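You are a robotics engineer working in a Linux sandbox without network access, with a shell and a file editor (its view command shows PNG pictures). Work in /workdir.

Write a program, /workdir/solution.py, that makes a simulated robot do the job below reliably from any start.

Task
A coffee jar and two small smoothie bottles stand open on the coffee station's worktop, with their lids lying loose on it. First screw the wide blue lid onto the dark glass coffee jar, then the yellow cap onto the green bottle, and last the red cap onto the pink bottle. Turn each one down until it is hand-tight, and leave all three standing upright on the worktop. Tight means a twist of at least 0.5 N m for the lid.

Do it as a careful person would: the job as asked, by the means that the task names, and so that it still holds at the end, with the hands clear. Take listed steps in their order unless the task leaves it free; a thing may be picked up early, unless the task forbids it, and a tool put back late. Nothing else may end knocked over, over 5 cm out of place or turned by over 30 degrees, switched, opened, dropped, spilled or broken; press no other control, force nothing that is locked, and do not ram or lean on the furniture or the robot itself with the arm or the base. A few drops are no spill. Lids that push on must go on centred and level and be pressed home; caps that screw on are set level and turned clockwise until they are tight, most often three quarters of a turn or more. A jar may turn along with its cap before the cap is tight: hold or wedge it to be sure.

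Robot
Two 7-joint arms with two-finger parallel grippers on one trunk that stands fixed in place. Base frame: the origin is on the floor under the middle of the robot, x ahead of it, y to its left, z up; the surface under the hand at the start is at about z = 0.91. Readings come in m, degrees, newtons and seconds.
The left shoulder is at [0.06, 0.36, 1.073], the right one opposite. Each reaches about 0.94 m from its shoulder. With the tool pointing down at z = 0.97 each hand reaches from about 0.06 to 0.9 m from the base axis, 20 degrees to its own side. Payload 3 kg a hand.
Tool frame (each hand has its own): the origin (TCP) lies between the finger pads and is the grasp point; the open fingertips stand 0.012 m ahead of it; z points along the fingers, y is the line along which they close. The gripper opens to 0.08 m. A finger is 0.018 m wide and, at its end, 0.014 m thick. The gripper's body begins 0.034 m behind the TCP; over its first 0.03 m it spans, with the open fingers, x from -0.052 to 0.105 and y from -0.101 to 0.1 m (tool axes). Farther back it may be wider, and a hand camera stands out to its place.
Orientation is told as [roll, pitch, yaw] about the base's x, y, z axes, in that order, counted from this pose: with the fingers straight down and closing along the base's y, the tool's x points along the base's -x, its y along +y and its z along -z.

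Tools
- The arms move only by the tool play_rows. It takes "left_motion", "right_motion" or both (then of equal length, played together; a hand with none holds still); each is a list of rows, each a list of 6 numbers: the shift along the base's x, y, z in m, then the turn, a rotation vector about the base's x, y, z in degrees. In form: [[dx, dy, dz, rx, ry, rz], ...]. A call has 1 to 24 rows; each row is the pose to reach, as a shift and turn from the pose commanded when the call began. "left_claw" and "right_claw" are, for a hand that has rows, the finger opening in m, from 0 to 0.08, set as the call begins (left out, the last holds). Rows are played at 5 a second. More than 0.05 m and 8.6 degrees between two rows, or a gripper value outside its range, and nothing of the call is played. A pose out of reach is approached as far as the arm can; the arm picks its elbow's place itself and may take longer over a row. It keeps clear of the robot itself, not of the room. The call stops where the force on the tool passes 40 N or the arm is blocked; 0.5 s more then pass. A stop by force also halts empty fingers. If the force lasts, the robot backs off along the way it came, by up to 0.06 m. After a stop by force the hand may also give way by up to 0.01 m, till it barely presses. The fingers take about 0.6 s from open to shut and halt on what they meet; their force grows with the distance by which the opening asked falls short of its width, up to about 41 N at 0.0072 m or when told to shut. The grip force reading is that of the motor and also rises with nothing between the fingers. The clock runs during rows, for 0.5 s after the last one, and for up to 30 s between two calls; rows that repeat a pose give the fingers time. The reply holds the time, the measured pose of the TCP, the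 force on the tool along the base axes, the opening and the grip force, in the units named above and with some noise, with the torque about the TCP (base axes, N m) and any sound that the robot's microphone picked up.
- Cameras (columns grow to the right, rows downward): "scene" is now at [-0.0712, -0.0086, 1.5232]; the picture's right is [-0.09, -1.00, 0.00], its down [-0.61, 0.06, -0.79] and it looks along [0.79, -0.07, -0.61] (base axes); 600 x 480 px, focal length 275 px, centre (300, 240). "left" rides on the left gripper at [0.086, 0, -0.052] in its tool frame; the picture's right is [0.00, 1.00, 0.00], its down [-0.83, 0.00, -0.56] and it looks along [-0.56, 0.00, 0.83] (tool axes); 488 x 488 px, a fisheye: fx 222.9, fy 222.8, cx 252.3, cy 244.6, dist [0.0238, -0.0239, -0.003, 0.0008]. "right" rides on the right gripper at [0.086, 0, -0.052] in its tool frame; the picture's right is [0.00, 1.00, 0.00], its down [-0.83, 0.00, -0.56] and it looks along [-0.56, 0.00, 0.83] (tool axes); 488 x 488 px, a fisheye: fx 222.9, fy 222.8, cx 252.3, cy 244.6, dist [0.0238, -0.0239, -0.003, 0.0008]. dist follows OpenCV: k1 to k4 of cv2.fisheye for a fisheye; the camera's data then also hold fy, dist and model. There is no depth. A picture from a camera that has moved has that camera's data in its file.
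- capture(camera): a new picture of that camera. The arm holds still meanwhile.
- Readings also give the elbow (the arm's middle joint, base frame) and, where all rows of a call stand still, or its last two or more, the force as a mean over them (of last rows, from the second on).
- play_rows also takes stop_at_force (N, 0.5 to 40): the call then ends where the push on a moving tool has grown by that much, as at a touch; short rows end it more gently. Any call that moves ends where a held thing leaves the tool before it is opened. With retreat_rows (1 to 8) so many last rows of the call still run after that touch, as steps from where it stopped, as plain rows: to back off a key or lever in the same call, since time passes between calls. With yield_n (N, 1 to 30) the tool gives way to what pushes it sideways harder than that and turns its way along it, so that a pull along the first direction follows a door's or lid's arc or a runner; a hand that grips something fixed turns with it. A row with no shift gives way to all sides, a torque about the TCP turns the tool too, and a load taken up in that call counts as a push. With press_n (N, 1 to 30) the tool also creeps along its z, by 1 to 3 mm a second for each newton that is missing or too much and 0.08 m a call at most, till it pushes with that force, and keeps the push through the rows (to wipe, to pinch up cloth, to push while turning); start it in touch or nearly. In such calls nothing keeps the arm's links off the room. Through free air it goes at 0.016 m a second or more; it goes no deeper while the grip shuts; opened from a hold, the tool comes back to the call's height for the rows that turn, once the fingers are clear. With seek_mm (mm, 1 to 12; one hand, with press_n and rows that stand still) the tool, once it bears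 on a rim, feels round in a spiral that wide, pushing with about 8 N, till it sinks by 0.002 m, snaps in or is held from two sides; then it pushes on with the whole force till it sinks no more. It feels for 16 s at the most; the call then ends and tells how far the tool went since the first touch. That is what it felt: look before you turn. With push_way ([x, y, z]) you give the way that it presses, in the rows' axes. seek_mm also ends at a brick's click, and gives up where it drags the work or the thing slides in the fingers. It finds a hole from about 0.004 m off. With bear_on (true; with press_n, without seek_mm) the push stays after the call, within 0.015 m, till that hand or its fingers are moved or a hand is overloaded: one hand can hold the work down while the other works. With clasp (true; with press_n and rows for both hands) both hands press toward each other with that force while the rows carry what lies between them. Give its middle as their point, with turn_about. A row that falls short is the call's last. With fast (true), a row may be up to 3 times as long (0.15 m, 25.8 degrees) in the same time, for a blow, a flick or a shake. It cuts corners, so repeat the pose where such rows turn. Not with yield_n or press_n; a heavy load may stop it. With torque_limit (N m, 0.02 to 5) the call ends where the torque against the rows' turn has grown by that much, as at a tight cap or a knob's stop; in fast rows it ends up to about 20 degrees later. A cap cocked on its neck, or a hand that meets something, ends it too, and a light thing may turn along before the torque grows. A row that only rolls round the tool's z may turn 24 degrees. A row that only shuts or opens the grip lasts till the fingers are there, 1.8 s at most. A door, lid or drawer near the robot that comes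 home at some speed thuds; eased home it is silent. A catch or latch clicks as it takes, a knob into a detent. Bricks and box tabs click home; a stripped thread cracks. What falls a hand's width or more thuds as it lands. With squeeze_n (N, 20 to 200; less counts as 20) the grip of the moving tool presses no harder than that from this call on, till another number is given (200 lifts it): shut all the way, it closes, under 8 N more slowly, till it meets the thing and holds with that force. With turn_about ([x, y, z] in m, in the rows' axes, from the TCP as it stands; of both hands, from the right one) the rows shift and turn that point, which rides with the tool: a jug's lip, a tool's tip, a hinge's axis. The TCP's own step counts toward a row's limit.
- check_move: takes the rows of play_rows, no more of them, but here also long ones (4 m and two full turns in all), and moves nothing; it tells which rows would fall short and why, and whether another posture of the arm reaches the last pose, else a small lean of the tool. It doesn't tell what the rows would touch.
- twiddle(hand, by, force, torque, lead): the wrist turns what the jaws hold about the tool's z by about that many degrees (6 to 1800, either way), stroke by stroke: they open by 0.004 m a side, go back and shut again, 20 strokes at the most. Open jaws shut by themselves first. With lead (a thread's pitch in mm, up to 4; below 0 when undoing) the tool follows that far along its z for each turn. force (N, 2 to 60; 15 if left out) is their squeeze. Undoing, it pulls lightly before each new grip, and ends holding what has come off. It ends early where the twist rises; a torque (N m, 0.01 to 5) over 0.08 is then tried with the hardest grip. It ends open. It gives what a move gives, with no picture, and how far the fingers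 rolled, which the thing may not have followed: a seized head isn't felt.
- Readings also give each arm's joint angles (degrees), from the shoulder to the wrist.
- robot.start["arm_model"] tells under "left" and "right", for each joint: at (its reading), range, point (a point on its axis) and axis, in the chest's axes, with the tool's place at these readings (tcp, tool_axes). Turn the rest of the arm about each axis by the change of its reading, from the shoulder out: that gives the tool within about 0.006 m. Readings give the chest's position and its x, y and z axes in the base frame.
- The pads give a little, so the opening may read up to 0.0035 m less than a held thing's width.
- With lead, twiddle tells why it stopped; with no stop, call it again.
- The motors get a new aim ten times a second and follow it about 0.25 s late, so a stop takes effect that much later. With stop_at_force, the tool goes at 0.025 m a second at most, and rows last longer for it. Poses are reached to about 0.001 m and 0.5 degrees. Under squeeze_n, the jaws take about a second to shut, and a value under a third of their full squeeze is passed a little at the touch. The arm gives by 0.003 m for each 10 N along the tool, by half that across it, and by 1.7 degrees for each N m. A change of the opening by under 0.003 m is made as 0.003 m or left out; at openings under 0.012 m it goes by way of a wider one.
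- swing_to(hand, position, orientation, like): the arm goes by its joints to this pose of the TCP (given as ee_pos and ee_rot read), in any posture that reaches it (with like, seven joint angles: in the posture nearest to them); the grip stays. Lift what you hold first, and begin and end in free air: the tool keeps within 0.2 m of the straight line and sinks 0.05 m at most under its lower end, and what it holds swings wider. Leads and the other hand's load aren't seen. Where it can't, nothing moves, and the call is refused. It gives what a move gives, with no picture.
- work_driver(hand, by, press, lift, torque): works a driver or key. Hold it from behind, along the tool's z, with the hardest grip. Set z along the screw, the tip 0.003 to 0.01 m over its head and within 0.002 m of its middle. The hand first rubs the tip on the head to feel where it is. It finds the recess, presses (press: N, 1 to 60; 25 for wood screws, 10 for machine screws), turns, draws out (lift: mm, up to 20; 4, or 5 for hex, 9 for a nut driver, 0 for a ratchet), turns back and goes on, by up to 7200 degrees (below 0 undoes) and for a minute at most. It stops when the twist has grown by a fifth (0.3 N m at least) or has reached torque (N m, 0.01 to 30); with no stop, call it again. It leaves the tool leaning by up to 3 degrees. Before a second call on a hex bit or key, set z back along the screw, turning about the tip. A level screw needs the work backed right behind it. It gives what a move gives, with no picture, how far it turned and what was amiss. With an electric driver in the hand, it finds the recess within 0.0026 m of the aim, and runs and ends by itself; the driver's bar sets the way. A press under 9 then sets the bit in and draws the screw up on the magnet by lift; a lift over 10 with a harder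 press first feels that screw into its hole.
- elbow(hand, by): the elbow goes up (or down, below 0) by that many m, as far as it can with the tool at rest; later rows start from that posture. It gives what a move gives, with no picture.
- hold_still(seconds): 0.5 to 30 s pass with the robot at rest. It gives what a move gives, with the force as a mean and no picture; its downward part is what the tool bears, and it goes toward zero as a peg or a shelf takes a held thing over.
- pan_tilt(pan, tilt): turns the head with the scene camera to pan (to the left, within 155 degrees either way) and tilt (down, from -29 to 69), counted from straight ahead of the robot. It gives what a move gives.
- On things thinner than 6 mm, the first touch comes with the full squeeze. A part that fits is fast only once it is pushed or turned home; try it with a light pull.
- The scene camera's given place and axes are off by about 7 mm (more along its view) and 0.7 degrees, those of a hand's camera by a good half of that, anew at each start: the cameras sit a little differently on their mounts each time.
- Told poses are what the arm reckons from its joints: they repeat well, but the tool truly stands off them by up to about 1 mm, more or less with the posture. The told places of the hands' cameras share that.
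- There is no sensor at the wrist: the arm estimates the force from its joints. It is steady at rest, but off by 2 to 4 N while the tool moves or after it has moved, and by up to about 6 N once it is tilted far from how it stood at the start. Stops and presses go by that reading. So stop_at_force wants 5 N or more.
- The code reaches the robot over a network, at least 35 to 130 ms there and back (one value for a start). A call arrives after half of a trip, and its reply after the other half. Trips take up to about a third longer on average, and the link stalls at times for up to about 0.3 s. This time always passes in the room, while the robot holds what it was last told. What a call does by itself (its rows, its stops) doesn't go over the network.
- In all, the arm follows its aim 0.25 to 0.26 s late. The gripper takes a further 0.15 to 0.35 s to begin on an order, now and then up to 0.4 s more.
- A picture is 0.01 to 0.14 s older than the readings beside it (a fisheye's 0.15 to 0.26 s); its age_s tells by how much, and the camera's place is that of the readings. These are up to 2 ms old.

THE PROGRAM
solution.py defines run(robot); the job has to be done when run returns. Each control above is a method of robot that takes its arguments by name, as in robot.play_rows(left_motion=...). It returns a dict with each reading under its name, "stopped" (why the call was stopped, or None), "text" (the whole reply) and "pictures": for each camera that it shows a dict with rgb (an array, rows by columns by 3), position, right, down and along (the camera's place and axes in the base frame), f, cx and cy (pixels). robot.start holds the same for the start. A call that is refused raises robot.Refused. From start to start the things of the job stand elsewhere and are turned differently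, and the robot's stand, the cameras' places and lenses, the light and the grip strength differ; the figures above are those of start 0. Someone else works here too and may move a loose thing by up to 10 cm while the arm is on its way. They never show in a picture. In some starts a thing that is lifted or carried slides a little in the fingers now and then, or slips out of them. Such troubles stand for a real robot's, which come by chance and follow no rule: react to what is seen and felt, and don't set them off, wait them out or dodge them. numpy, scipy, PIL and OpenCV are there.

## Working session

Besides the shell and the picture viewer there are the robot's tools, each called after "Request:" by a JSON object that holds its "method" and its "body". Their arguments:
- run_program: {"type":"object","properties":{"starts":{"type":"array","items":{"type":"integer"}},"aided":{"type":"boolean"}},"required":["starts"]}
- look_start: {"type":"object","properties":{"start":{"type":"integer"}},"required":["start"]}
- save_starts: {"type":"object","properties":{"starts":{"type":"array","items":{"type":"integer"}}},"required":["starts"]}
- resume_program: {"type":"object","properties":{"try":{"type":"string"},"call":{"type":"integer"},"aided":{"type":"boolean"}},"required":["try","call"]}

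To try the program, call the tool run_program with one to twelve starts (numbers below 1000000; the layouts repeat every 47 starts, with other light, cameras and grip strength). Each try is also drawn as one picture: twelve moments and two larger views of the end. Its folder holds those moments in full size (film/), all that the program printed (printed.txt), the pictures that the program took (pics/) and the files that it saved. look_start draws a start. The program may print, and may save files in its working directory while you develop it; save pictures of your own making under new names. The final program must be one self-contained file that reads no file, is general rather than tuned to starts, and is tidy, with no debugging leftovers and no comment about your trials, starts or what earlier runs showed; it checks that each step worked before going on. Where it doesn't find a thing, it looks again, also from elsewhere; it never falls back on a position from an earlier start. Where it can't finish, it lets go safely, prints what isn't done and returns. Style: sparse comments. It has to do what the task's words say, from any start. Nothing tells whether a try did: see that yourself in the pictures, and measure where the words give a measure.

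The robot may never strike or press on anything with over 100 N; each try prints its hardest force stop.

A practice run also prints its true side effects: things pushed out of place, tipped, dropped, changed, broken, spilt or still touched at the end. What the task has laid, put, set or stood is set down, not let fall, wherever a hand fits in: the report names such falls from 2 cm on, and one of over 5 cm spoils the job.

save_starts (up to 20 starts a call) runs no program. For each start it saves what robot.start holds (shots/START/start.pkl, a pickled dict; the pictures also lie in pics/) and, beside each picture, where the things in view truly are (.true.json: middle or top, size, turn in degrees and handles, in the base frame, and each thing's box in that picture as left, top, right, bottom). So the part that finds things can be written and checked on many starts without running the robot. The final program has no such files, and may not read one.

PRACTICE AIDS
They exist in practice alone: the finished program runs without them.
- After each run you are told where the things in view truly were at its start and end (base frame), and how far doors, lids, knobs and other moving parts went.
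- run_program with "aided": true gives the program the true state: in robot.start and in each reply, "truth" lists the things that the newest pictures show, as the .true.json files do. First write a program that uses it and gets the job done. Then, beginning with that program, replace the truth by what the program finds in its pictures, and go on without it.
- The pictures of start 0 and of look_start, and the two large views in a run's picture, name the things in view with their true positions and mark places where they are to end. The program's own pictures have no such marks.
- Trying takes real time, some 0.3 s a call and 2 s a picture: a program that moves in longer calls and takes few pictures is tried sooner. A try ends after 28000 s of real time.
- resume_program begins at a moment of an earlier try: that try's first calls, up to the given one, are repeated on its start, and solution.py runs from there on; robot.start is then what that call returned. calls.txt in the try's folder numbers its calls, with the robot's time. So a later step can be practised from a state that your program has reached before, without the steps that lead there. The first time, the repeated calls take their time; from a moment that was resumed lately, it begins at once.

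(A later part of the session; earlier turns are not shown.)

Request:
{"method": "resume_program", "body": {"try": "027_start6", "call": 678, "aided": true}}

```text
start 6: the program ran to its end; ended at 941 s after 24 calls; force stops 0; side effects: smoothie bottle is still touched; smoothie bottle/cap is still touched; picture: runs/033_start6/film.png
truly, at the start (base frame, m): coffee jar middle [0.735, -0.074, 0.991], turned 76.0 degrees; smoothie bottle middle [0.67, 0.036, 0.984], turned -178.0 degrees; smoothie bottle middle [0.778, 0.188, 0.984], turned 58.0 degrees; lid middle [0.64, -0.17, 0.923], turned 90.0 degrees; lid middle [0.63, -0.04, 0.917], turned 90.0 degrees; pod coffee brewer lid middle [0.916, 0.295, 1.156], turned to -0.0 degrees (shut 0.0, open 100.0); slice of bread middle [0.676, 0.36, 0.923]; side plate middle [0.675, 0.36, 0.92], turned 90.0 degrees; kettle switch middle [0.889, -0.117, 0.948], turned to 0.0 degrees (shut 0.0, open 14.0); kettle lid middle [0.987, -0.065, 1.125], turned to -0.0 degrees (shut 0.0, open 82.0); lid middle [0.63, 0.15, 0.917], turned 90.0 degrees; coffee pod middle [0.69, 0.48, 0.928], turned -90.0 degrees; sugar bowl lid middle [0.835, 0.075, 0.986], turned 90.0 degrees; coffee pod middle [0.67, 0.54, 0.928], turned -90.0 degrees; kettle middle [0.986, -0.093, 1.024], turned -90.0 degrees; sugar bowl middle [0.835, 0.075, 0.942], turned 90.0 degrees
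truly, at the end (base frame, m): coffee jar middle [0.742, -0.067, 0.991], turned 73.0 degrees; smoothie bottle middle [0.623, 0.251, 0.984], turned -178.0 degrees; smoothie bottle middle [0.616, -0.029, 0.984], turned 57.0 degrees; lid middle [0.616, -0.028, 1.054], turned 121.0 degrees; lid middle [0.742, -0.067, 1.063], turned -153.0 degrees; sugar bowl lid middle [0.845, 0.085, 0.986], turned 82.0 degrees; sugar bowl middle [0.845, 0.085, 0.942], turned 82.0 degrees; lid middle [0.623, 0.251, 1.054], turned -180.0 degrees; kettle base middle [0.986, -0.062, 0.921], turned -90.0 degrees; kettle middle [0.986, -0.093, 1.024], turned -90.0 degrees; kettle lid middle [0.987, -0.065, 1.125], turned to -0.0 degrees (shut 0.0, open 82.0); slice of bread middle [0.675, 0.361, 0.923]; side plate middle [0.675, 0.361, 0.92], turned 91.0 degrees; top coffee station drawer middle [0.813, 0.279, 0.787], slid to 0.0 (shut 0.0, open 0.475); pod coffee brewer lid middle [0.916, 0.295, 1.156], turned to -0.0 degrees (shut 0.0, open 100.0)
truly, parts that move: pod coffee brewer lid turns from 0 (shut) to 100 (open) degrees: -0 at the start, -0 to -0 on the way, -0 at the end; kettle switch turns from 0 (shut) to 14 (open) degrees: 0 at the start, 0 to 0 on the way, 0 at the end; kettle lid turns from 0 (shut) to 82 (open) degrees: -0 at the start, -0 to -0 on the way, -0 at the end; top coffee station drawer slides from 0 (shut) to 475 (open) mm: 0 at the start, 0 to 0 on the way, 0 at the end
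start H w54.6/34 [-2.7 0.3 0.3] U w67.5 [-1.1 -0.2 0.8] [-3 0 0] y55 t0
press H w54.6/34 [1.2 -2.5 -0.1] U w39.9 [-2 4.4 10.7] [-2 -1 0] y55 t0
open H w61.5/0 [0.1 -0.2 -1.1] U w39.9 [-3.9 -0.3 11.4] [-3 -3 0] y56 t0
open H w69.0/0 [1.4 4.6 -1.6] U w39.9 [-4.6 -3.5 11.4] [-4 -5 0] y56 t0
open H w78.6/0 [0.5 5.3 -3] U w39.9 [-3.4 -5.5 10.1] [-4 -6 0] y56 t1
side H w77.7/0 [1.3 13.1 -2] U w39.9 [-3.1 -10.3 9.9] [-5 -9 0] y56 t1
side H w77.1/0 [0.7 15.8 -1.4] U w39.9 [-1.9 -13 9] [-5 -11 0] y56 t1
side H w77.1/0 [-0.3 17.1 -2.6] U w39.9 [-1.4 -15.8 9.2] [-6 -12 0] y56 t1
centre H w78.6/0 [-0.3 6.4 -0.6] U w39.9 [-3.3 -9.9 11] [-4 -9 0] y56 t1
fwd H w78.6/0 [-1.9 6.2 -1.2] U w39.9 [-2.4 -9.1 10.3] [-4 -9 0] y56 t1
fwd H w78.3/0 [-6.3 6.6 0.2] U w39.9 [1.8 -9.3 9] [-3 -8 0] y56 t1
fwd H w78.3/0 [-7.8 6 0.7] U w39.9 [2.1 -8.5 9.5] [-2 -8 0] y57 t1
```

```bash
cd /workdir; ls dev; wc -l dev/p_*.py
```

```text
base.py
build.py
cam.py
d_log.py
d_trutheyes.py
e1.py
e2.py
e3.py
e4.py
e5.py
e6.py
ikt.py
lay.py
lk.py
log.py
m.png
m2.png
mont.py
mont2.py
o1.txt
o2.txt
old_p4.py
p_0head.py
p_1view.py
p_2plan.py
p_3eyes.py
p_4job.py
plan.py
show.py
t1.py
t10.py
t11.py
t12.py
t13.py
t14.py
t15.py
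t16.py
t17.py
t18.py
t2.py
t3.py
t4.py
t5.py
t6.py
t7.py
t8.py
t9.py
tail.sh
truthmap.py
vt.py
x1.py
x2.py
x3.py
x4.py
x5.py
x6.py
  264 dev/p_0head.py
  130 dev/p_1view.py
  261 dev/p_2plan.py
  263 dev/p_3eyes.py
  331 dev/p_4job.py
 1249 total
```

```bash
cd /workdir; cat dev/p_0head.py; cat dev/p_4job.py
```

```text
"""Screws the lid onto the coffee jar and the caps onto the two smoothie bottles.

Each vessel is brought to a clear spot near the worktop's front edge. There one hand sets the cap
on and turns it, while the other holds the vessel from the side and feels the twist. In the end the
vessels are put back where they stood.
"""
import copy
import itertools
import warnings
from collections import namedtuple

import cv2
import numpy as np
from scipy import sparse
from scipy.optimize import least_squares
from scipy.sparse.csgraph import dijkstra
from scipy.spatial.transform import Rotation

TOP = 0.91
OPEN = 0.08
SIDE = {"left": 1, "right": -1}
TOOL_DOWN = np.diag([-1.0, 1.0, -1.0])
UP = np.array([0.0, 0.0, 1.0])

# tiers: stacked cylinders (radius, top); grip: height of a grip from above; width: the opening there;
# profile: (height, radius) from the bottom up
Shape = namedtuple("Shape", "tiers grip width profile")
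JAR_BODY = ((0, 0.033), (0.006, 0.0365), (0.062, 0.0367), (0.085, 0.04), (0.11, 0.04), (0.131, 0.03))
BOTTLE_BODY = ((0, 0.025), (0.004, 0.028), (0.085, 0.028), (0.12, 0.018), (0.126, 0.017), (0.127, 0.02), (0.134, 0.02))
JAR = Shape(((0.040, 0.125), (0.031, 0.163)), 0.152, 0.060, (*JAR_BODY, (0.163, 0.03)))
BOTTLE = Shape(((0.028, 0.11), (0.021, 0.148)), 0.146, 0.034, (*BOTTLE_BODY, (0.135, 0.017), (0.148, 0.017)))
LID = Shape(((0.033, 0.026),), 0.018, 0.0652, ((0, 0.033), (0.026, 0.033)))
CAP = Shape(((0.0205, 0.015),), 0.0138, 0.0394, ((0, 0.0205), (0.015, 0.0205)))
SHUT_JAR = Shape(((0.040, 0.125), (0.033, 0.167)), 0.159, 0.0652, (*JAR_BODY, (0.14, 0.03), (0.141, 0.033), (0.167, 0.033)))
SHUT_BOTTLE = Shape(((0.028, 0.11), (0.021, 0.152)), 0.148, 0.0394, (*BOTTLE_BODY, (0.137, 0.0205), (0.152, 0.0205)))

# waist: the opening in the side grip; back: how far before the axis that grip is; sink: from the rim to the thread
Kind = namedtuple("Kind", "open shut waist back sink")
JARS = Kind(JAR, SHUT_JAR, 0.0734, 0.008, 0.0193)
BOTTLES = Kind(BOTTLE, SHUT_BOTTLE, 0.0526, 0.002, 0.0083)

# hue: in degrees, give or take spread; saturation: at least; brightness: at most, as a share of the worktop's
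Tint = namedtuple("Tint", "hue spread saturation brightness")
DARK, GREEN, PINK = Tint(15, 16, 0.22, 0.68), Tint(75, 20, 0.4, 99), Tint(-4, 11, 0.4, 99)
BLUE, YELLOW, RED = Tint(220, 15, 0.4, 99), Tint(44, 10, 0.65, 99), Tint(2, 8, 0.65, 99)

HOLD_HEIGHT = 0.062


class Setback(Exception):
    """A step did not work; the job goes on from a fresh look."""


class Thing:
    def __init__(self, name, shape, tint):
        self.name, self.shape, self.tint, self.xy, self.home = name, shape, tint, None, None

    def at(self, xy):
        """A copy that stands there."""
        other = copy.copy(self)
        other.xy = xy
        return other

    @property
    def radius(self):
        return self.shape.tiers[0][0]

    @property
    def height(self):
        return self.shape.tiers[-1][1]


class Cap(Thing):
    upside_down = False


class Vessel(Thing):
    def __init__(self, name, kind, tint, cap):
        super().__init__(name, kind.open, tint)
        self.kind, self.cap, self.turned, self.tight = kind, cap, 0, False

    @property
    def capped(self):
        return self.shape is self.kind.shut


def standing(vessels):
    """The vessels, and the caps that lie on the worktop."""
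    return vessels + [vessel.cap for vessel in vessels if not vessel.capped]


def turn(vector):
    return cv2.Rodrigues(np.radians(np.asarray(vector, float)))[0]


def turn_between(start, end):
    return np.degrees(Rotation.from_matrix(end @ start.T).as_rotvec())


def downward(yaw, lean=0.0):
    """Fingers down; with lean they point that far away from the camera's side."""
    return turn([0, 0, yaw]) @ turn([0, -lean, 0]) @ TOOL_DOWN


def level(heading):
    """Fingers level along the heading, camera on top."""
    return downward(heading, 90) @ turn([0, 0, 180])


def unit(degrees):
    return np.stack([np.cos(np.radians(degrees)), np.sin(np.radians(degrees))], axis=-1)


def norm(vectors):
    return np.linalg.norm(vectors, axis=-1)


def above(xy, height):
    """Points at that height over the worktop."""
    xy = np.asarray(xy, float)
    return np.concatenate([xy, np.broadcast_to(TOP + height, xy.shape[:-1])[..., None]], axis=-1)


def spanned(*ends):
    """Points on the edges of a convex body with rectangular ends (x from, x to, y from, y to, z)."""
    corners = np.array([(x, y, end[4]) for end in ends for x in end[:2] for y in end[2:4]])
    a, b = np.triu_indices(len(corners), 1)
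    return np.linspace(corners[a], corners[b], 24).reshape(-1, 3)


def gripper(opening):
    """The gripper as convex parts in the tool frame."""
    inner = opening / 2
    finger = spanned((-0.009, 0.009, inner, inner + 0.014, 0.012), (-0.012, 0.012, inner, inner + 0.045, -0.034))
    body = spanned((-0.052, 0.105, -0.101, 0.101, -0.034), (-0.052, 0.105, -0.101, 0.101, -0.13))
    return [body, finger, finger * [1, -1, 1]]


class Chain:
    """Kinematics of one arm."""

    def __init__(self, start, name):
        model = start["arm_model"][name]
        chest = np.array(start["chest axes"], float).T
        origin = np.array(start["chest position"], float)
        self.zero = np.array(model["at"], float)
        self.limits = np.array(model["range"], float)
        self.points = np.array(model["point"]) @ chest.T + origin
        self.axes = np.array(model["axis"]) @ chest.T
        self.axes /= norm(self.axes)[:, None]
        self.tcp = chest @ model["tcp"] + origin
        self.tool = chest @ np.array(model["tool_axes"]).T
        self.shoulder = self.points[0]

    def forward(self, joints):
        rot, shift, points, axes = np.eye(3), np.zeros(3), [], []
        for point, axis, angle in zip(self.points, self.axes, joints - self.zero):
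            point, axis = rot @ point + shift, rot @ axis
            step = turn(axis * angle)
            rot, shift = step @ rot, step @ (shift - point) + point
            points.append(point)
            axes.append(axis)
        return rot @ self.tcp + shift, rot @ self.tool, np.array(points), np.array(axes)

    def inverse(self, pos, rot, seed, margin=8):
        joints = np.array(seed, float)
        for _ in range(80):
            tcp, tool, points, axes = self.forward(joints)
            error = np.r_[pos - tcp, 0.3 * cv2.Rodrigues(rot @ tool.T)[0].ravel()]
            if norm(error) < 5e-4:
                return joints
            jac = np.vstack([np.cross(axes, tcp - points).T, 0.3 * axes.T])
            step = np.degrees(jac.T @ np.linalg.solve(jac @ jac.T + 4e-4 * np.eye(6), error))
            joints = np.clip(joints + step * min(1, 15 / np.abs(step).max()),
                             self.limits[:, 0] + margin, self.limits[:, 1] - margin)
        return None

    def slack(self, pos, rot):
        """How much farther the arm could stretch with the tool at these places."""
        to_flange = pos - 0.207 * rot[:, 2] - self.shoulder
        along = to_flange @ rot[:, 2]
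        across = np.sqrt(np.maximum(norm(to_flange) ** 2 - along ** 2, 0))
        return 0.718 - np.hypot(along, across - 0.088)


class Hand:
    """One arm with its gripper; the readings are shared by both."""

    def __init__(self, robot, readings, name):
        self.robot, self.readings, self.name = robot, readings, name
        self.side, self.claw, self.load = SIDE[name], OPEN, None
        self.chain = Chain(robot.start, name)

    def read(self, what):
        return np.array(self.readings[f"{self.name}_{what}"], float)

    @property
    def pos(self):
        return self.read("ee_pos")

    @property
    def rot(self):
        return Rotation.from_euler("xyz", self.read("ee_rot"), degrees=True).as_matrix() @ TOOL_DOWN

    @property
    def width(self):
        return float(self.read("gripper_width"))

    @property
    def gripping(self):
        return self.claw == 0 and self.width > 0.02

    def play(self, rows, claw=None, **options):
        options[f"{self.name}_motion"] = np.asarray(rows, float).tolist()
        if claw is not None:
            self.claw = options[f"{self.name}_claw"] = float(claw)
        self.readings.update(self.robot.play_rows(**options))
        return self.readings["stopped"]

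    def follow(self, poses, step=0.035, claw=None, **options):
        """Goes through the poses on straight lines; returns why it was stopped, if it was."""
        rows, (pos, rot) = [], (self.pos, self.rot)
        for goal, attitude in poses:
            twist = turn_between(rot, attitude)
            count = max(1, int(np.ceil(max(norm(goal - pos) / step, norm(twist) / 7.5))))
            rows += [(pos + (goal - pos) * k / count, turn(twist * k / count) @ rot) for k in range(1, count + 1)]
            pos, rot = goal, attitude
        for part in np.array_split(np.arange(len(rows)), int(np.ceil(len(rows) / 22))):
            pos, rot, (goal, attitude) = self.pos, self.rot, rows[part[-1]]
            stopped = self.play([np.r_[rows[k][0] - pos, turn_between(rot, rows[k][1])] for k in part], claw, **options)
            if stopped:
                return stopped
            if norm(goal - self.pos) > 0.008 or norm(turn_between(self.rot, attitude)) > 4:
                return "the arm fell short"
        return None

    def go(self, pos, rot=None, **options):
        return self.follow([(np.asarray(pos, float), self.rot if rot is None else rot)], **options)

    def feel(self, pos, rot=None, step=0.005, force=7):
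        """A slow move that ends at a touch."""
        return self.go(pos, rot, step=step, stop_at_force=force)

    def settle(self, pos, rot):
        for _ in range(4):
            if norm(pos - self.pos) < 0.0004 and norm(turn_between(self.rot, rot)) < 0.3:
                break
            self.go(pos, rot)

    def grip(self, opening, **options):
        if self.play(np.zeros((4, 6)), opening, **options):
            self.play(np.zeros((4, 6)), opening, **options)
        return self.width

    def swing(self, pos, rot, seed):
        joints = self.chain.inverse(pos, rot, seed)
        if joints is None:
            raise Setback(f"the {self.name} arm has no posture for its next pose")
        with warnings.catch_warnings():
            warnings.simplefilter("ignore")
            angles = Rotation.from_matrix(rot @ TOOL_DOWN).as_euler("xyz", degrees=True)
        self.readings.update(self.robot.swing_to(hand=self.name, position=pos.tolist(), orientation=angles.tolist(),
                                                 like=joints.tolist()))
        return self.readings["stopped"]


HOLDING_POSTURE = (25, 10, 22, 130, -125, 65, -30)
RESTING_POSTURE = (30, -10, 10, 110, 0, 80, 0)
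LIGHT, HARD = 22, 200
TWIST = 0.8
PITCH = 0.0045
STROKE = 45
ATTEMPTS = 10
# A cap in the hand, and the place and grip with which it can be laid down
Load = namedtuple("Load", "cap xy rot")


def yaw_and_lean(rot):
    return np.degrees([np.arctan2(-rot[0, 1], rot[1, 1]), np.arccos(min(1, -rot[2, 2]))])


def resting(hand):
    return above([0.45, 0.45 * hand.side], 0.34)


def facing(hand, roll):
    """Fingers level, pointing to the other hand's side."""
    return turn([0, roll, 0]) @ turn([-90 * hand.side, 0, 0]) @ TOOL_DOWN


def ensure(hand, stopped):
    if stopped:
        raise Setback(f"the {hand.name} hand was stopped: {stopped}")


class Job:
    def __init__(self, robot):
        readings = dict(robot.start)
        self.hands = [Hand(robot, readings, name) for name in SIDE]
        self.vessels = [Vessel("coffee jar", JARS, DARK, Cap("blue lid", LID, BLUE)),
                        Vessel("green bottle", BOTTLES, GREEN, Cap("yellow cap", CAP, YELLOW)),
                        Vessel("pink bottle", BOTTLES, PINK, Cap("red cap", CAP, RED))]
        self.eyes = Eyes(robot, self.hands, self.vessels)

    def planner(self):
        return Planner(self.hands, standing(self.vessels), self.eyes.hull, self.eyes.edge)

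    def other(self, hand):
        return self.hands[hand is self.hands[0]]

    def travel(self, hand, xy, rot, claw=None, height=None):
        """Takes the hand over everything to above xy, along the front of the worktop."""
        goal, front = above(xy, height or travel_height(rot)), self.eyes.edge + 0.13
        leave = above(hand.pos[:2], max(travel_height(hand.rot), hand.pos[2] - TOP))
        ends = [np.r_[min(point[0], front), point[1:]] if norm(xy - leave[:2]) > 0.03 else point for point in (leave, goal)]
        poses = [(leave, hand.rot)]
        for point, angles in zip(np.linspace(*ends, 5), np.linspace(yaw_and_lean(hand.rot), yaw_and_lean(rot), 5)):
            attitude = downward(*angles)
            poses.append((above(point[:2], max(point[2] - TOP, travel_height(attitude))), attitude))
        ensure(hand, hand.follow([*poses, (goal, rot)], claw=claw))

    def park(self, hand):
        if norm(hand.pos - resting(hand)) > 0.02:
            self.travel(hand, resting(hand)[:2], TOOL_DOWN, OPEN, resting(hand)[2] - TOP)

    def take(self, hand, thing, rot):
        """Grips the thing from above, where it is seen to be."""
        self.park(self.other(hand))
        self.travel(hand, thing.xy, rot, wide(thing.shape))
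        height = grip_height(thing.shape, rot)
        thing.xy = self.eyes.confirm(hand, thing)
        if isinstance(thing, Cap):
            if hand.feel(above(thing.xy, 0.06), rot, force=9):
                raise Setback(f"something is in the way over the {thing.name}")
            thing.xy = self.eyes.confirm(hand, thing)
        self.reach_round(hand, thing, above(thing.xy, height), rot)
        self.grasp(hand, thing, thing.shape.width, LIGHT if isinstance(thing, Cap) else HARD)
        self.T("took", hand, thing) #D

    @staticmethod
    def reach_round(hand, thing, place, rot):
        """Lowers the open fingers gently to their place."""
        if hand.pos[2] > place[2] + 0.025:
            hand.feel(place + 0.02 * UP, rot)
        hand.feel(place, rot, step=0.004)
        if hand.pos[2] > place[2] + 0.004:
            raise Setback(f"the fingers did not get down round the {thing.name}")
        hand.settle(place, rot)

    @staticmethod
    def grasp(hand, thing, width, squeeze):
        if abs(hand.grip(0, squeeze_n=squeeze) - width) > 0.004:
            print("   width", hand.width) #D
            raise Setback(f"the {thing.name} is not well between the fingers")

    def carry(self, carry):
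        """Moves a thing just clear of the worktop, so that a slip does no harm; ends early if it drags."""
        thing, hand, rot, path = carry
        self.take(hand, thing, rot)
        thing.xy, height, rest = hand.pos[:2], hand.pos[2] - TOP, hand.read("mean force")[2]
        if thing.home is None:
            thing.home = thing.xy
        hand.go(above(thing.xy, height + LIFT), rot)
        for xy in path[:1:-2][::-1]:
            stopped = hand.feel(above(xy, height + LIFT), rot, force=10)
            self.L("%.1f" % (hand.read("force")[2] - rest)) #D
            if stopped or isinstance(thing, Vessel) and hand.read("force")[2] > rest:
                self.T("carried DRAG " + str(stopped)[:90], hand, thing) #D
                hand.go(above(thing.xy, height + LIFT), rot, step=0.004)
                break
            thing.xy = xy
        hand.feel(above(thing.xy, height - 0.0005), rot, step=0.002)
        hand.grip(wide(thing.shape))
        self.T("carried", hand, thing) #D

    def arrange(self, vessel):
        """Brings the vessel to a place where both hands have room; returns the plan for that place."""
        for _ in range(40):
            plan, first = self.planner().next_step(vessel)
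            if first is None and len(plan.carry.path) < 3:
                return plan
            self.carry(first or plan.carry)
        raise Setback(f"the {vessel.name} does not get to a clear place")

    def lay_down(self, hand):
        """Lays the cap in the hand on the worktop."""
        cap, xy, rot = hand.load
        self.travel(hand, xy, rot)
        if not hand.feel(above(xy, 0.045), rot, force=9):
            hand.feel(above(xy, cap.shape.grip - 0.001), rot, step=0.003)
        cap.xy, hand.load = xy, None
        hand.grip(wide(cap.shape))

    def take_off(self, vessel):
        """Takes a cap that sits loose, and maybe askew, off its vessel."""
        cap, hand = vessel.cap, max(self.hands, key=lambda hand: hand.side * vessel.xy[1])
        self.park(self.other(hand))
        self.travel(hand, vessel.xy, TOOL_DOWN, OPEN)
        self.reach_round(hand, cap, above(vessel.xy, vessel.kind.open.tiers[-1][1] + 0.009), TOOL_DOWN)
        self.grasp(hand, cap, cap.shape.width + 0.001, LIGHT)
        hand.load = Load(cap, self.planner().resting_place(hand, cap), TOOL_DOWN)
        vessel.shape = vessel.kind.open
        hand.go(above(vessel.xy, 0.23), step=0.005)
        self.lay_down(hand)

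    def turn_over(self, giver):
        """Passes the cap in the hand to the other one, which lays it down the other way up."""
        cap, taker, across = giver.load.cap, self.other(giver), np.array([0, giver.side, 0])
        load = Load(cap, self.planner().resting_place(taker, cap), TOOL_DOWN)
        meeting = above([self.eyes.edge + 0.06, 0], 0.3)
        place, rot = meeting - (2 * cap.shape.grip - cap.height) * across, facing(taker, 90)
        self.travel(giver, (meeting + 0.1 * across)[:2], TOOL_DOWN, height=0.3)
        try:
            ensure(giver, giver.go(meeting, facing(giver, 0)))
            giver.settle(meeting, facing(giver, 0))
            ensure(taker, taker.follow([(place - 0.2 * across, TOOL_DOWN), (place - 0.05 * across, rot)], claw=OPEN))
            ensure(taker, taker.feel(place, rot, force=9))
            taker.settle(place, rot)
            self.grasp(taker, cap, cap.shape.width, LIGHT)
            giver.load, taker.load = None, load
        finally:
            for hand in (giver, taker) if taker.load else (taker, giver):
                away = np.array([0, 0.06 * hand.side, 0])
                if not hand.load:
                    hand.grip(OPEN)
                hand.follow([(hand.pos + away, hand.rot), (hand.pos + 2 * away, TOOL_DOWN)])
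                if not hand.load:
                    self.park(hand)
        self.lay_down(taker)

    def seat(self, hand, vessel, rim):
        """Tries the likeliest places over the rim, till the cap in the hand sinks onto the thread."""
        sink, offsets = vessel.kind.sink, square(0.005, 0.0002)[:, :2]
        chance = prior = np.exp(-0.5 * norm(offsets / [0.0014, 0.0011]) ** 2)
        # the first touch is off the middle: it tells the rim's height even if the cap has slid in the fingers
        xy = vessel.xy + [0, 0.004]
        hand.go(above(xy, hand.pos[2] - TOP), TOOL_DOWN)
        hand.feel(above(xy, rim + 0.004), TOOL_DOWN, force=6)
        for _ in range(40):
            over = max(rim, hand.pos[2] - TOP) + 0.0025
            hand.go(above(hand.pos[:2], over), TOOL_DOWN)
            hand.settle(above(xy, over), TOOL_DOWN)
            touched = hand.gripping and hand.feel(above(xy, rim - sink - 0.005), TOOL_DOWN, step=0.0015, force=6)
            height = hand.pos[2] - TOP
            self.T("hop %s %.1f" % ((hand.pos[:2] - vessel.xy) * 1000, 1000 * (height - rim)), hand, vessel) #D
            if not (touched and hand.gripping):
                break
            if height < rim - 0.6 * sink:
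                return
            if height > rim + 0.002:
                rim, chance = height, prior
            chance = chance * (1 - 0.97 * np.exp(-(norm(vessel.xy + offsets - hand.pos[:2]) / 0.001) ** 4))
            xy = vessel.xy + offsets[chance.argmax()]
        raise Setback(f"the {vessel.cap.name} did not go onto the {vessel.name}")

    def set_on(self, hand, vessel, rot):
        """Fetches the cap and sets it on the vessel's thread."""
        cap = vessel.cap
        self.take(hand, cap, rot)
        hand.load, rim = Load(cap, cap.xy, rot), vessel.height + hand.pos[2] - TOP
        if cap.upside_down:
            self.turn_over(hand)
            raise Setback(f"the {cap.name} lay upside down")
        self.travel(hand, vessel.xy, TOOL_DOWN)
        self.eyes.confirm(hand, vessel)
        self.T("over", hand, cap) #D
        self.seat(hand, vessel, rim)
        vessel.shape, hand.load = vessel.kind.shut, None
        hand.grip(wide(cap.shape))
        self.T("laid", hand, vessel) #D

    def hold(self, hand, vessel):
        """Grips the vessel from the front."""
        rot, front = level(0), np.array([self.eyes.edge - 0.06, vessel.xy[1]])
        place = above(vessel.xy - [vessel.kind.back, 0], HOLD_HEIGHT)
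        ensure(hand, hand.swing(above(front, 0.3), rot, HOLDING_POSTURE) or hand.go(above(front, 0.18), rot, claw=OPEN))
        self.eyes.confirm(hand, vessel)
        ensure(hand, hand.follow([(above(front, 0.09), rot), (above(front, HOLD_HEIGHT + 0.002), rot)])
               or hand.feel(place - [0.06, 0, -0.002], rot, force=9))
        hand.settle(place - [0.06, 0, 0], rot)
        ensure(hand, hand.feel(place, rot, step=0.004, force=8))
        hand.settle(place, rot)
        self.grasp(hand, vessel, vessel.kind.waist, HARD)
        self.T("holds", hand, vessel) #D

    def let_go(self, hand):
        """Takes the holding hand back and up."""
        hand.grip(OPEN)
        front = np.array([self.eyes.edge - 0.06, hand.pos[1]])
        ensure(hand, hand.feel(np.r_[front, hand.pos[2] + 0.001], level(0), force=10) or hand.go(above(front, 0.18), level(0)))

    def stroke(self, turner, holder, vessel):
        """Turns the cap on by a quarter turn at most; returns the twist that the holding hand felt at the end."""
        cap, rest, twist, angle, firm = vessel.cap, holder.read("ft_torque")[2], 0, 0, 0
        turner.play([[0, 0, -0.0008, 0, 0, 0]])
        while twist < TWIST and firm < 24 and angle < 2 * STROKE + (10 if firm else 0):
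            step = 9 if twist < 0.2 else 3
            ensure(turner, turner.play([[0, 0, -PITCH * part / 360, 0, 0, -part] for part in (step / 2, step)]))
            twist = rest - holder.read("ft_torque")[2]
            angle, firm = angle + step, firm + step if twist > 0.6 else 0
            vessel.turned += step
            self.L("%d:%.2f" % (vessel.turned, twist)) #D
        loaded = holder.read("ft_torque")[2]
        turner.grip(wide(cap.shape))
        self.T("stroke drop %.2f" % (holder.read("ft_torque")[2] - loaded), turner, cap) #D
        return holder.read("ft_torque")[2] - loaded

    def tighten(self, turner, holder, vessel):
        """Turns the cap stroke by stroke till it is tight."""
        cap, height = vessel.cap, vessel.shape.grip + 0.003
        self.travel(turner, vessel.xy, downward(STROKE), wide(cap.shape))
        self.reach_round(turner, cap, above(vessel.xy, height), downward(STROKE))
        while vessel.turned < 720:
            turner.settle(above(vessel.xy, height - PITCH * min(vessel.turned, 360) / 360), downward(STROKE))
            self.grasp(turner, cap, cap.shape.width, HARD)
            if self.stroke(turner, holder, vessel) > 0.6:
                break
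        self.T("tight %.0f" % vessel.turned, turner, cap) #D
        if vessel.turned <= 2 * STROKE + 10:
            self.grasp(turner, cap, cap.shape.width, HARD)
            turner.go(turner.pos, downward(STROKE))
        vessel.tight = 2 * STROKE + 10 < vessel.turned < 720
        if not vessel.tight:
            vessel.turned = 0
            raise Setback(f"the {cap.name} does not run on its thread")

    def close(self, vessel):
        if vessel.capped and vessel.turned < 2 * STROKE:
            self.take_off(vessel)
        plan = self.arrange(vessel)
        turner, holder = plan.turner, plan.holder
        self.park(holder)
        self.travel(turner, vessel.xy, downward(STROKE * turner.side), OPEN)
        vessel.xy = self.eyes.confirm(turner, vessel)
        self.eyes.pinpoint(turner, vessel)
        self.T("pinpoint %s" % (1000 * vessel.xy).round(1), turner, vessel) #D
        if not vessel.capped:
            self.set_on(turner, vessel, downward(plan.yaw))
        self.park(turner)
        self.hold(holder, vessel)
        self.tighten(turner, holder, vessel)
        self.park(turner)
        self.let_go(holder)
        self.eyes.confirm(holder, vessel)
        self.withdraw()

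    def put_back(self):
        """Carries the vessels back to where they stood, as near as that is safe."""
        for _ in range(20):
            cost, carry = self.planner().homeward([vessel for vessel in self.vessels if vessel.home is not None])
            print("   home", round(cost), carry and (carry.thing.name, carry.path[-1].round(3), carry.thing.home.round(3))) #D
            if carry is None:
                break
            self.carry(carry)
            self.travel(carry.hand, carry.thing.xy, carry.rot)
            carry.thing.xy = self.eyes.confirm(carry.hand, carry.thing)
        self.withdraw()

    def withdraw(self):
        """Lays down or lets go what the hands have and takes them to their resting places, the upper one first."""
        for hand in sorted(self.hands, key=lambda hand: hand.rot[2, 2]):
            if hand.rot[2, 2] > -0.5:
                if hand.pos[2] < TOP + 0.15:
                    self.let_go(hand)
                hand.go(above(hand.pos[:2], 0.3), level(0))
                ensure(hand, hand.swing(resting(hand), TOOL_DOWN, RESTING_POSTURE))
            elif hand.load and hand.gripping:
                self.lay_down(hand)
            elif hand.claw == 0:
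                hand.grip(min(OPEN, hand.width + 0.02))
            hand.load = None
            self.park(hand)

    def left(self):
        return [vessel for vessel in self.vessels if not vessel.tight]


def run(robot):
    job = Job(robot)
    for _ in range(ATTEMPTS):
        try:
            job.withdraw()
            job.eyes.survey()
            while job.left():
                job.close(job.left()[0])
            job.put_back()
            return
        except (Setback, robot.Refused) as setback:
            print("Looking again:", setback)
    try:
        job.withdraw()
    except (Setback, robot.Refused) as setback:
        print("The hands are not clear:", setback)
    undone = [f"the {vessel.cap.name} on the {vessel.name}" for vessel in job.left()]
    print("Not done:", ", ".join(undone) or "putting the vessels back")
```

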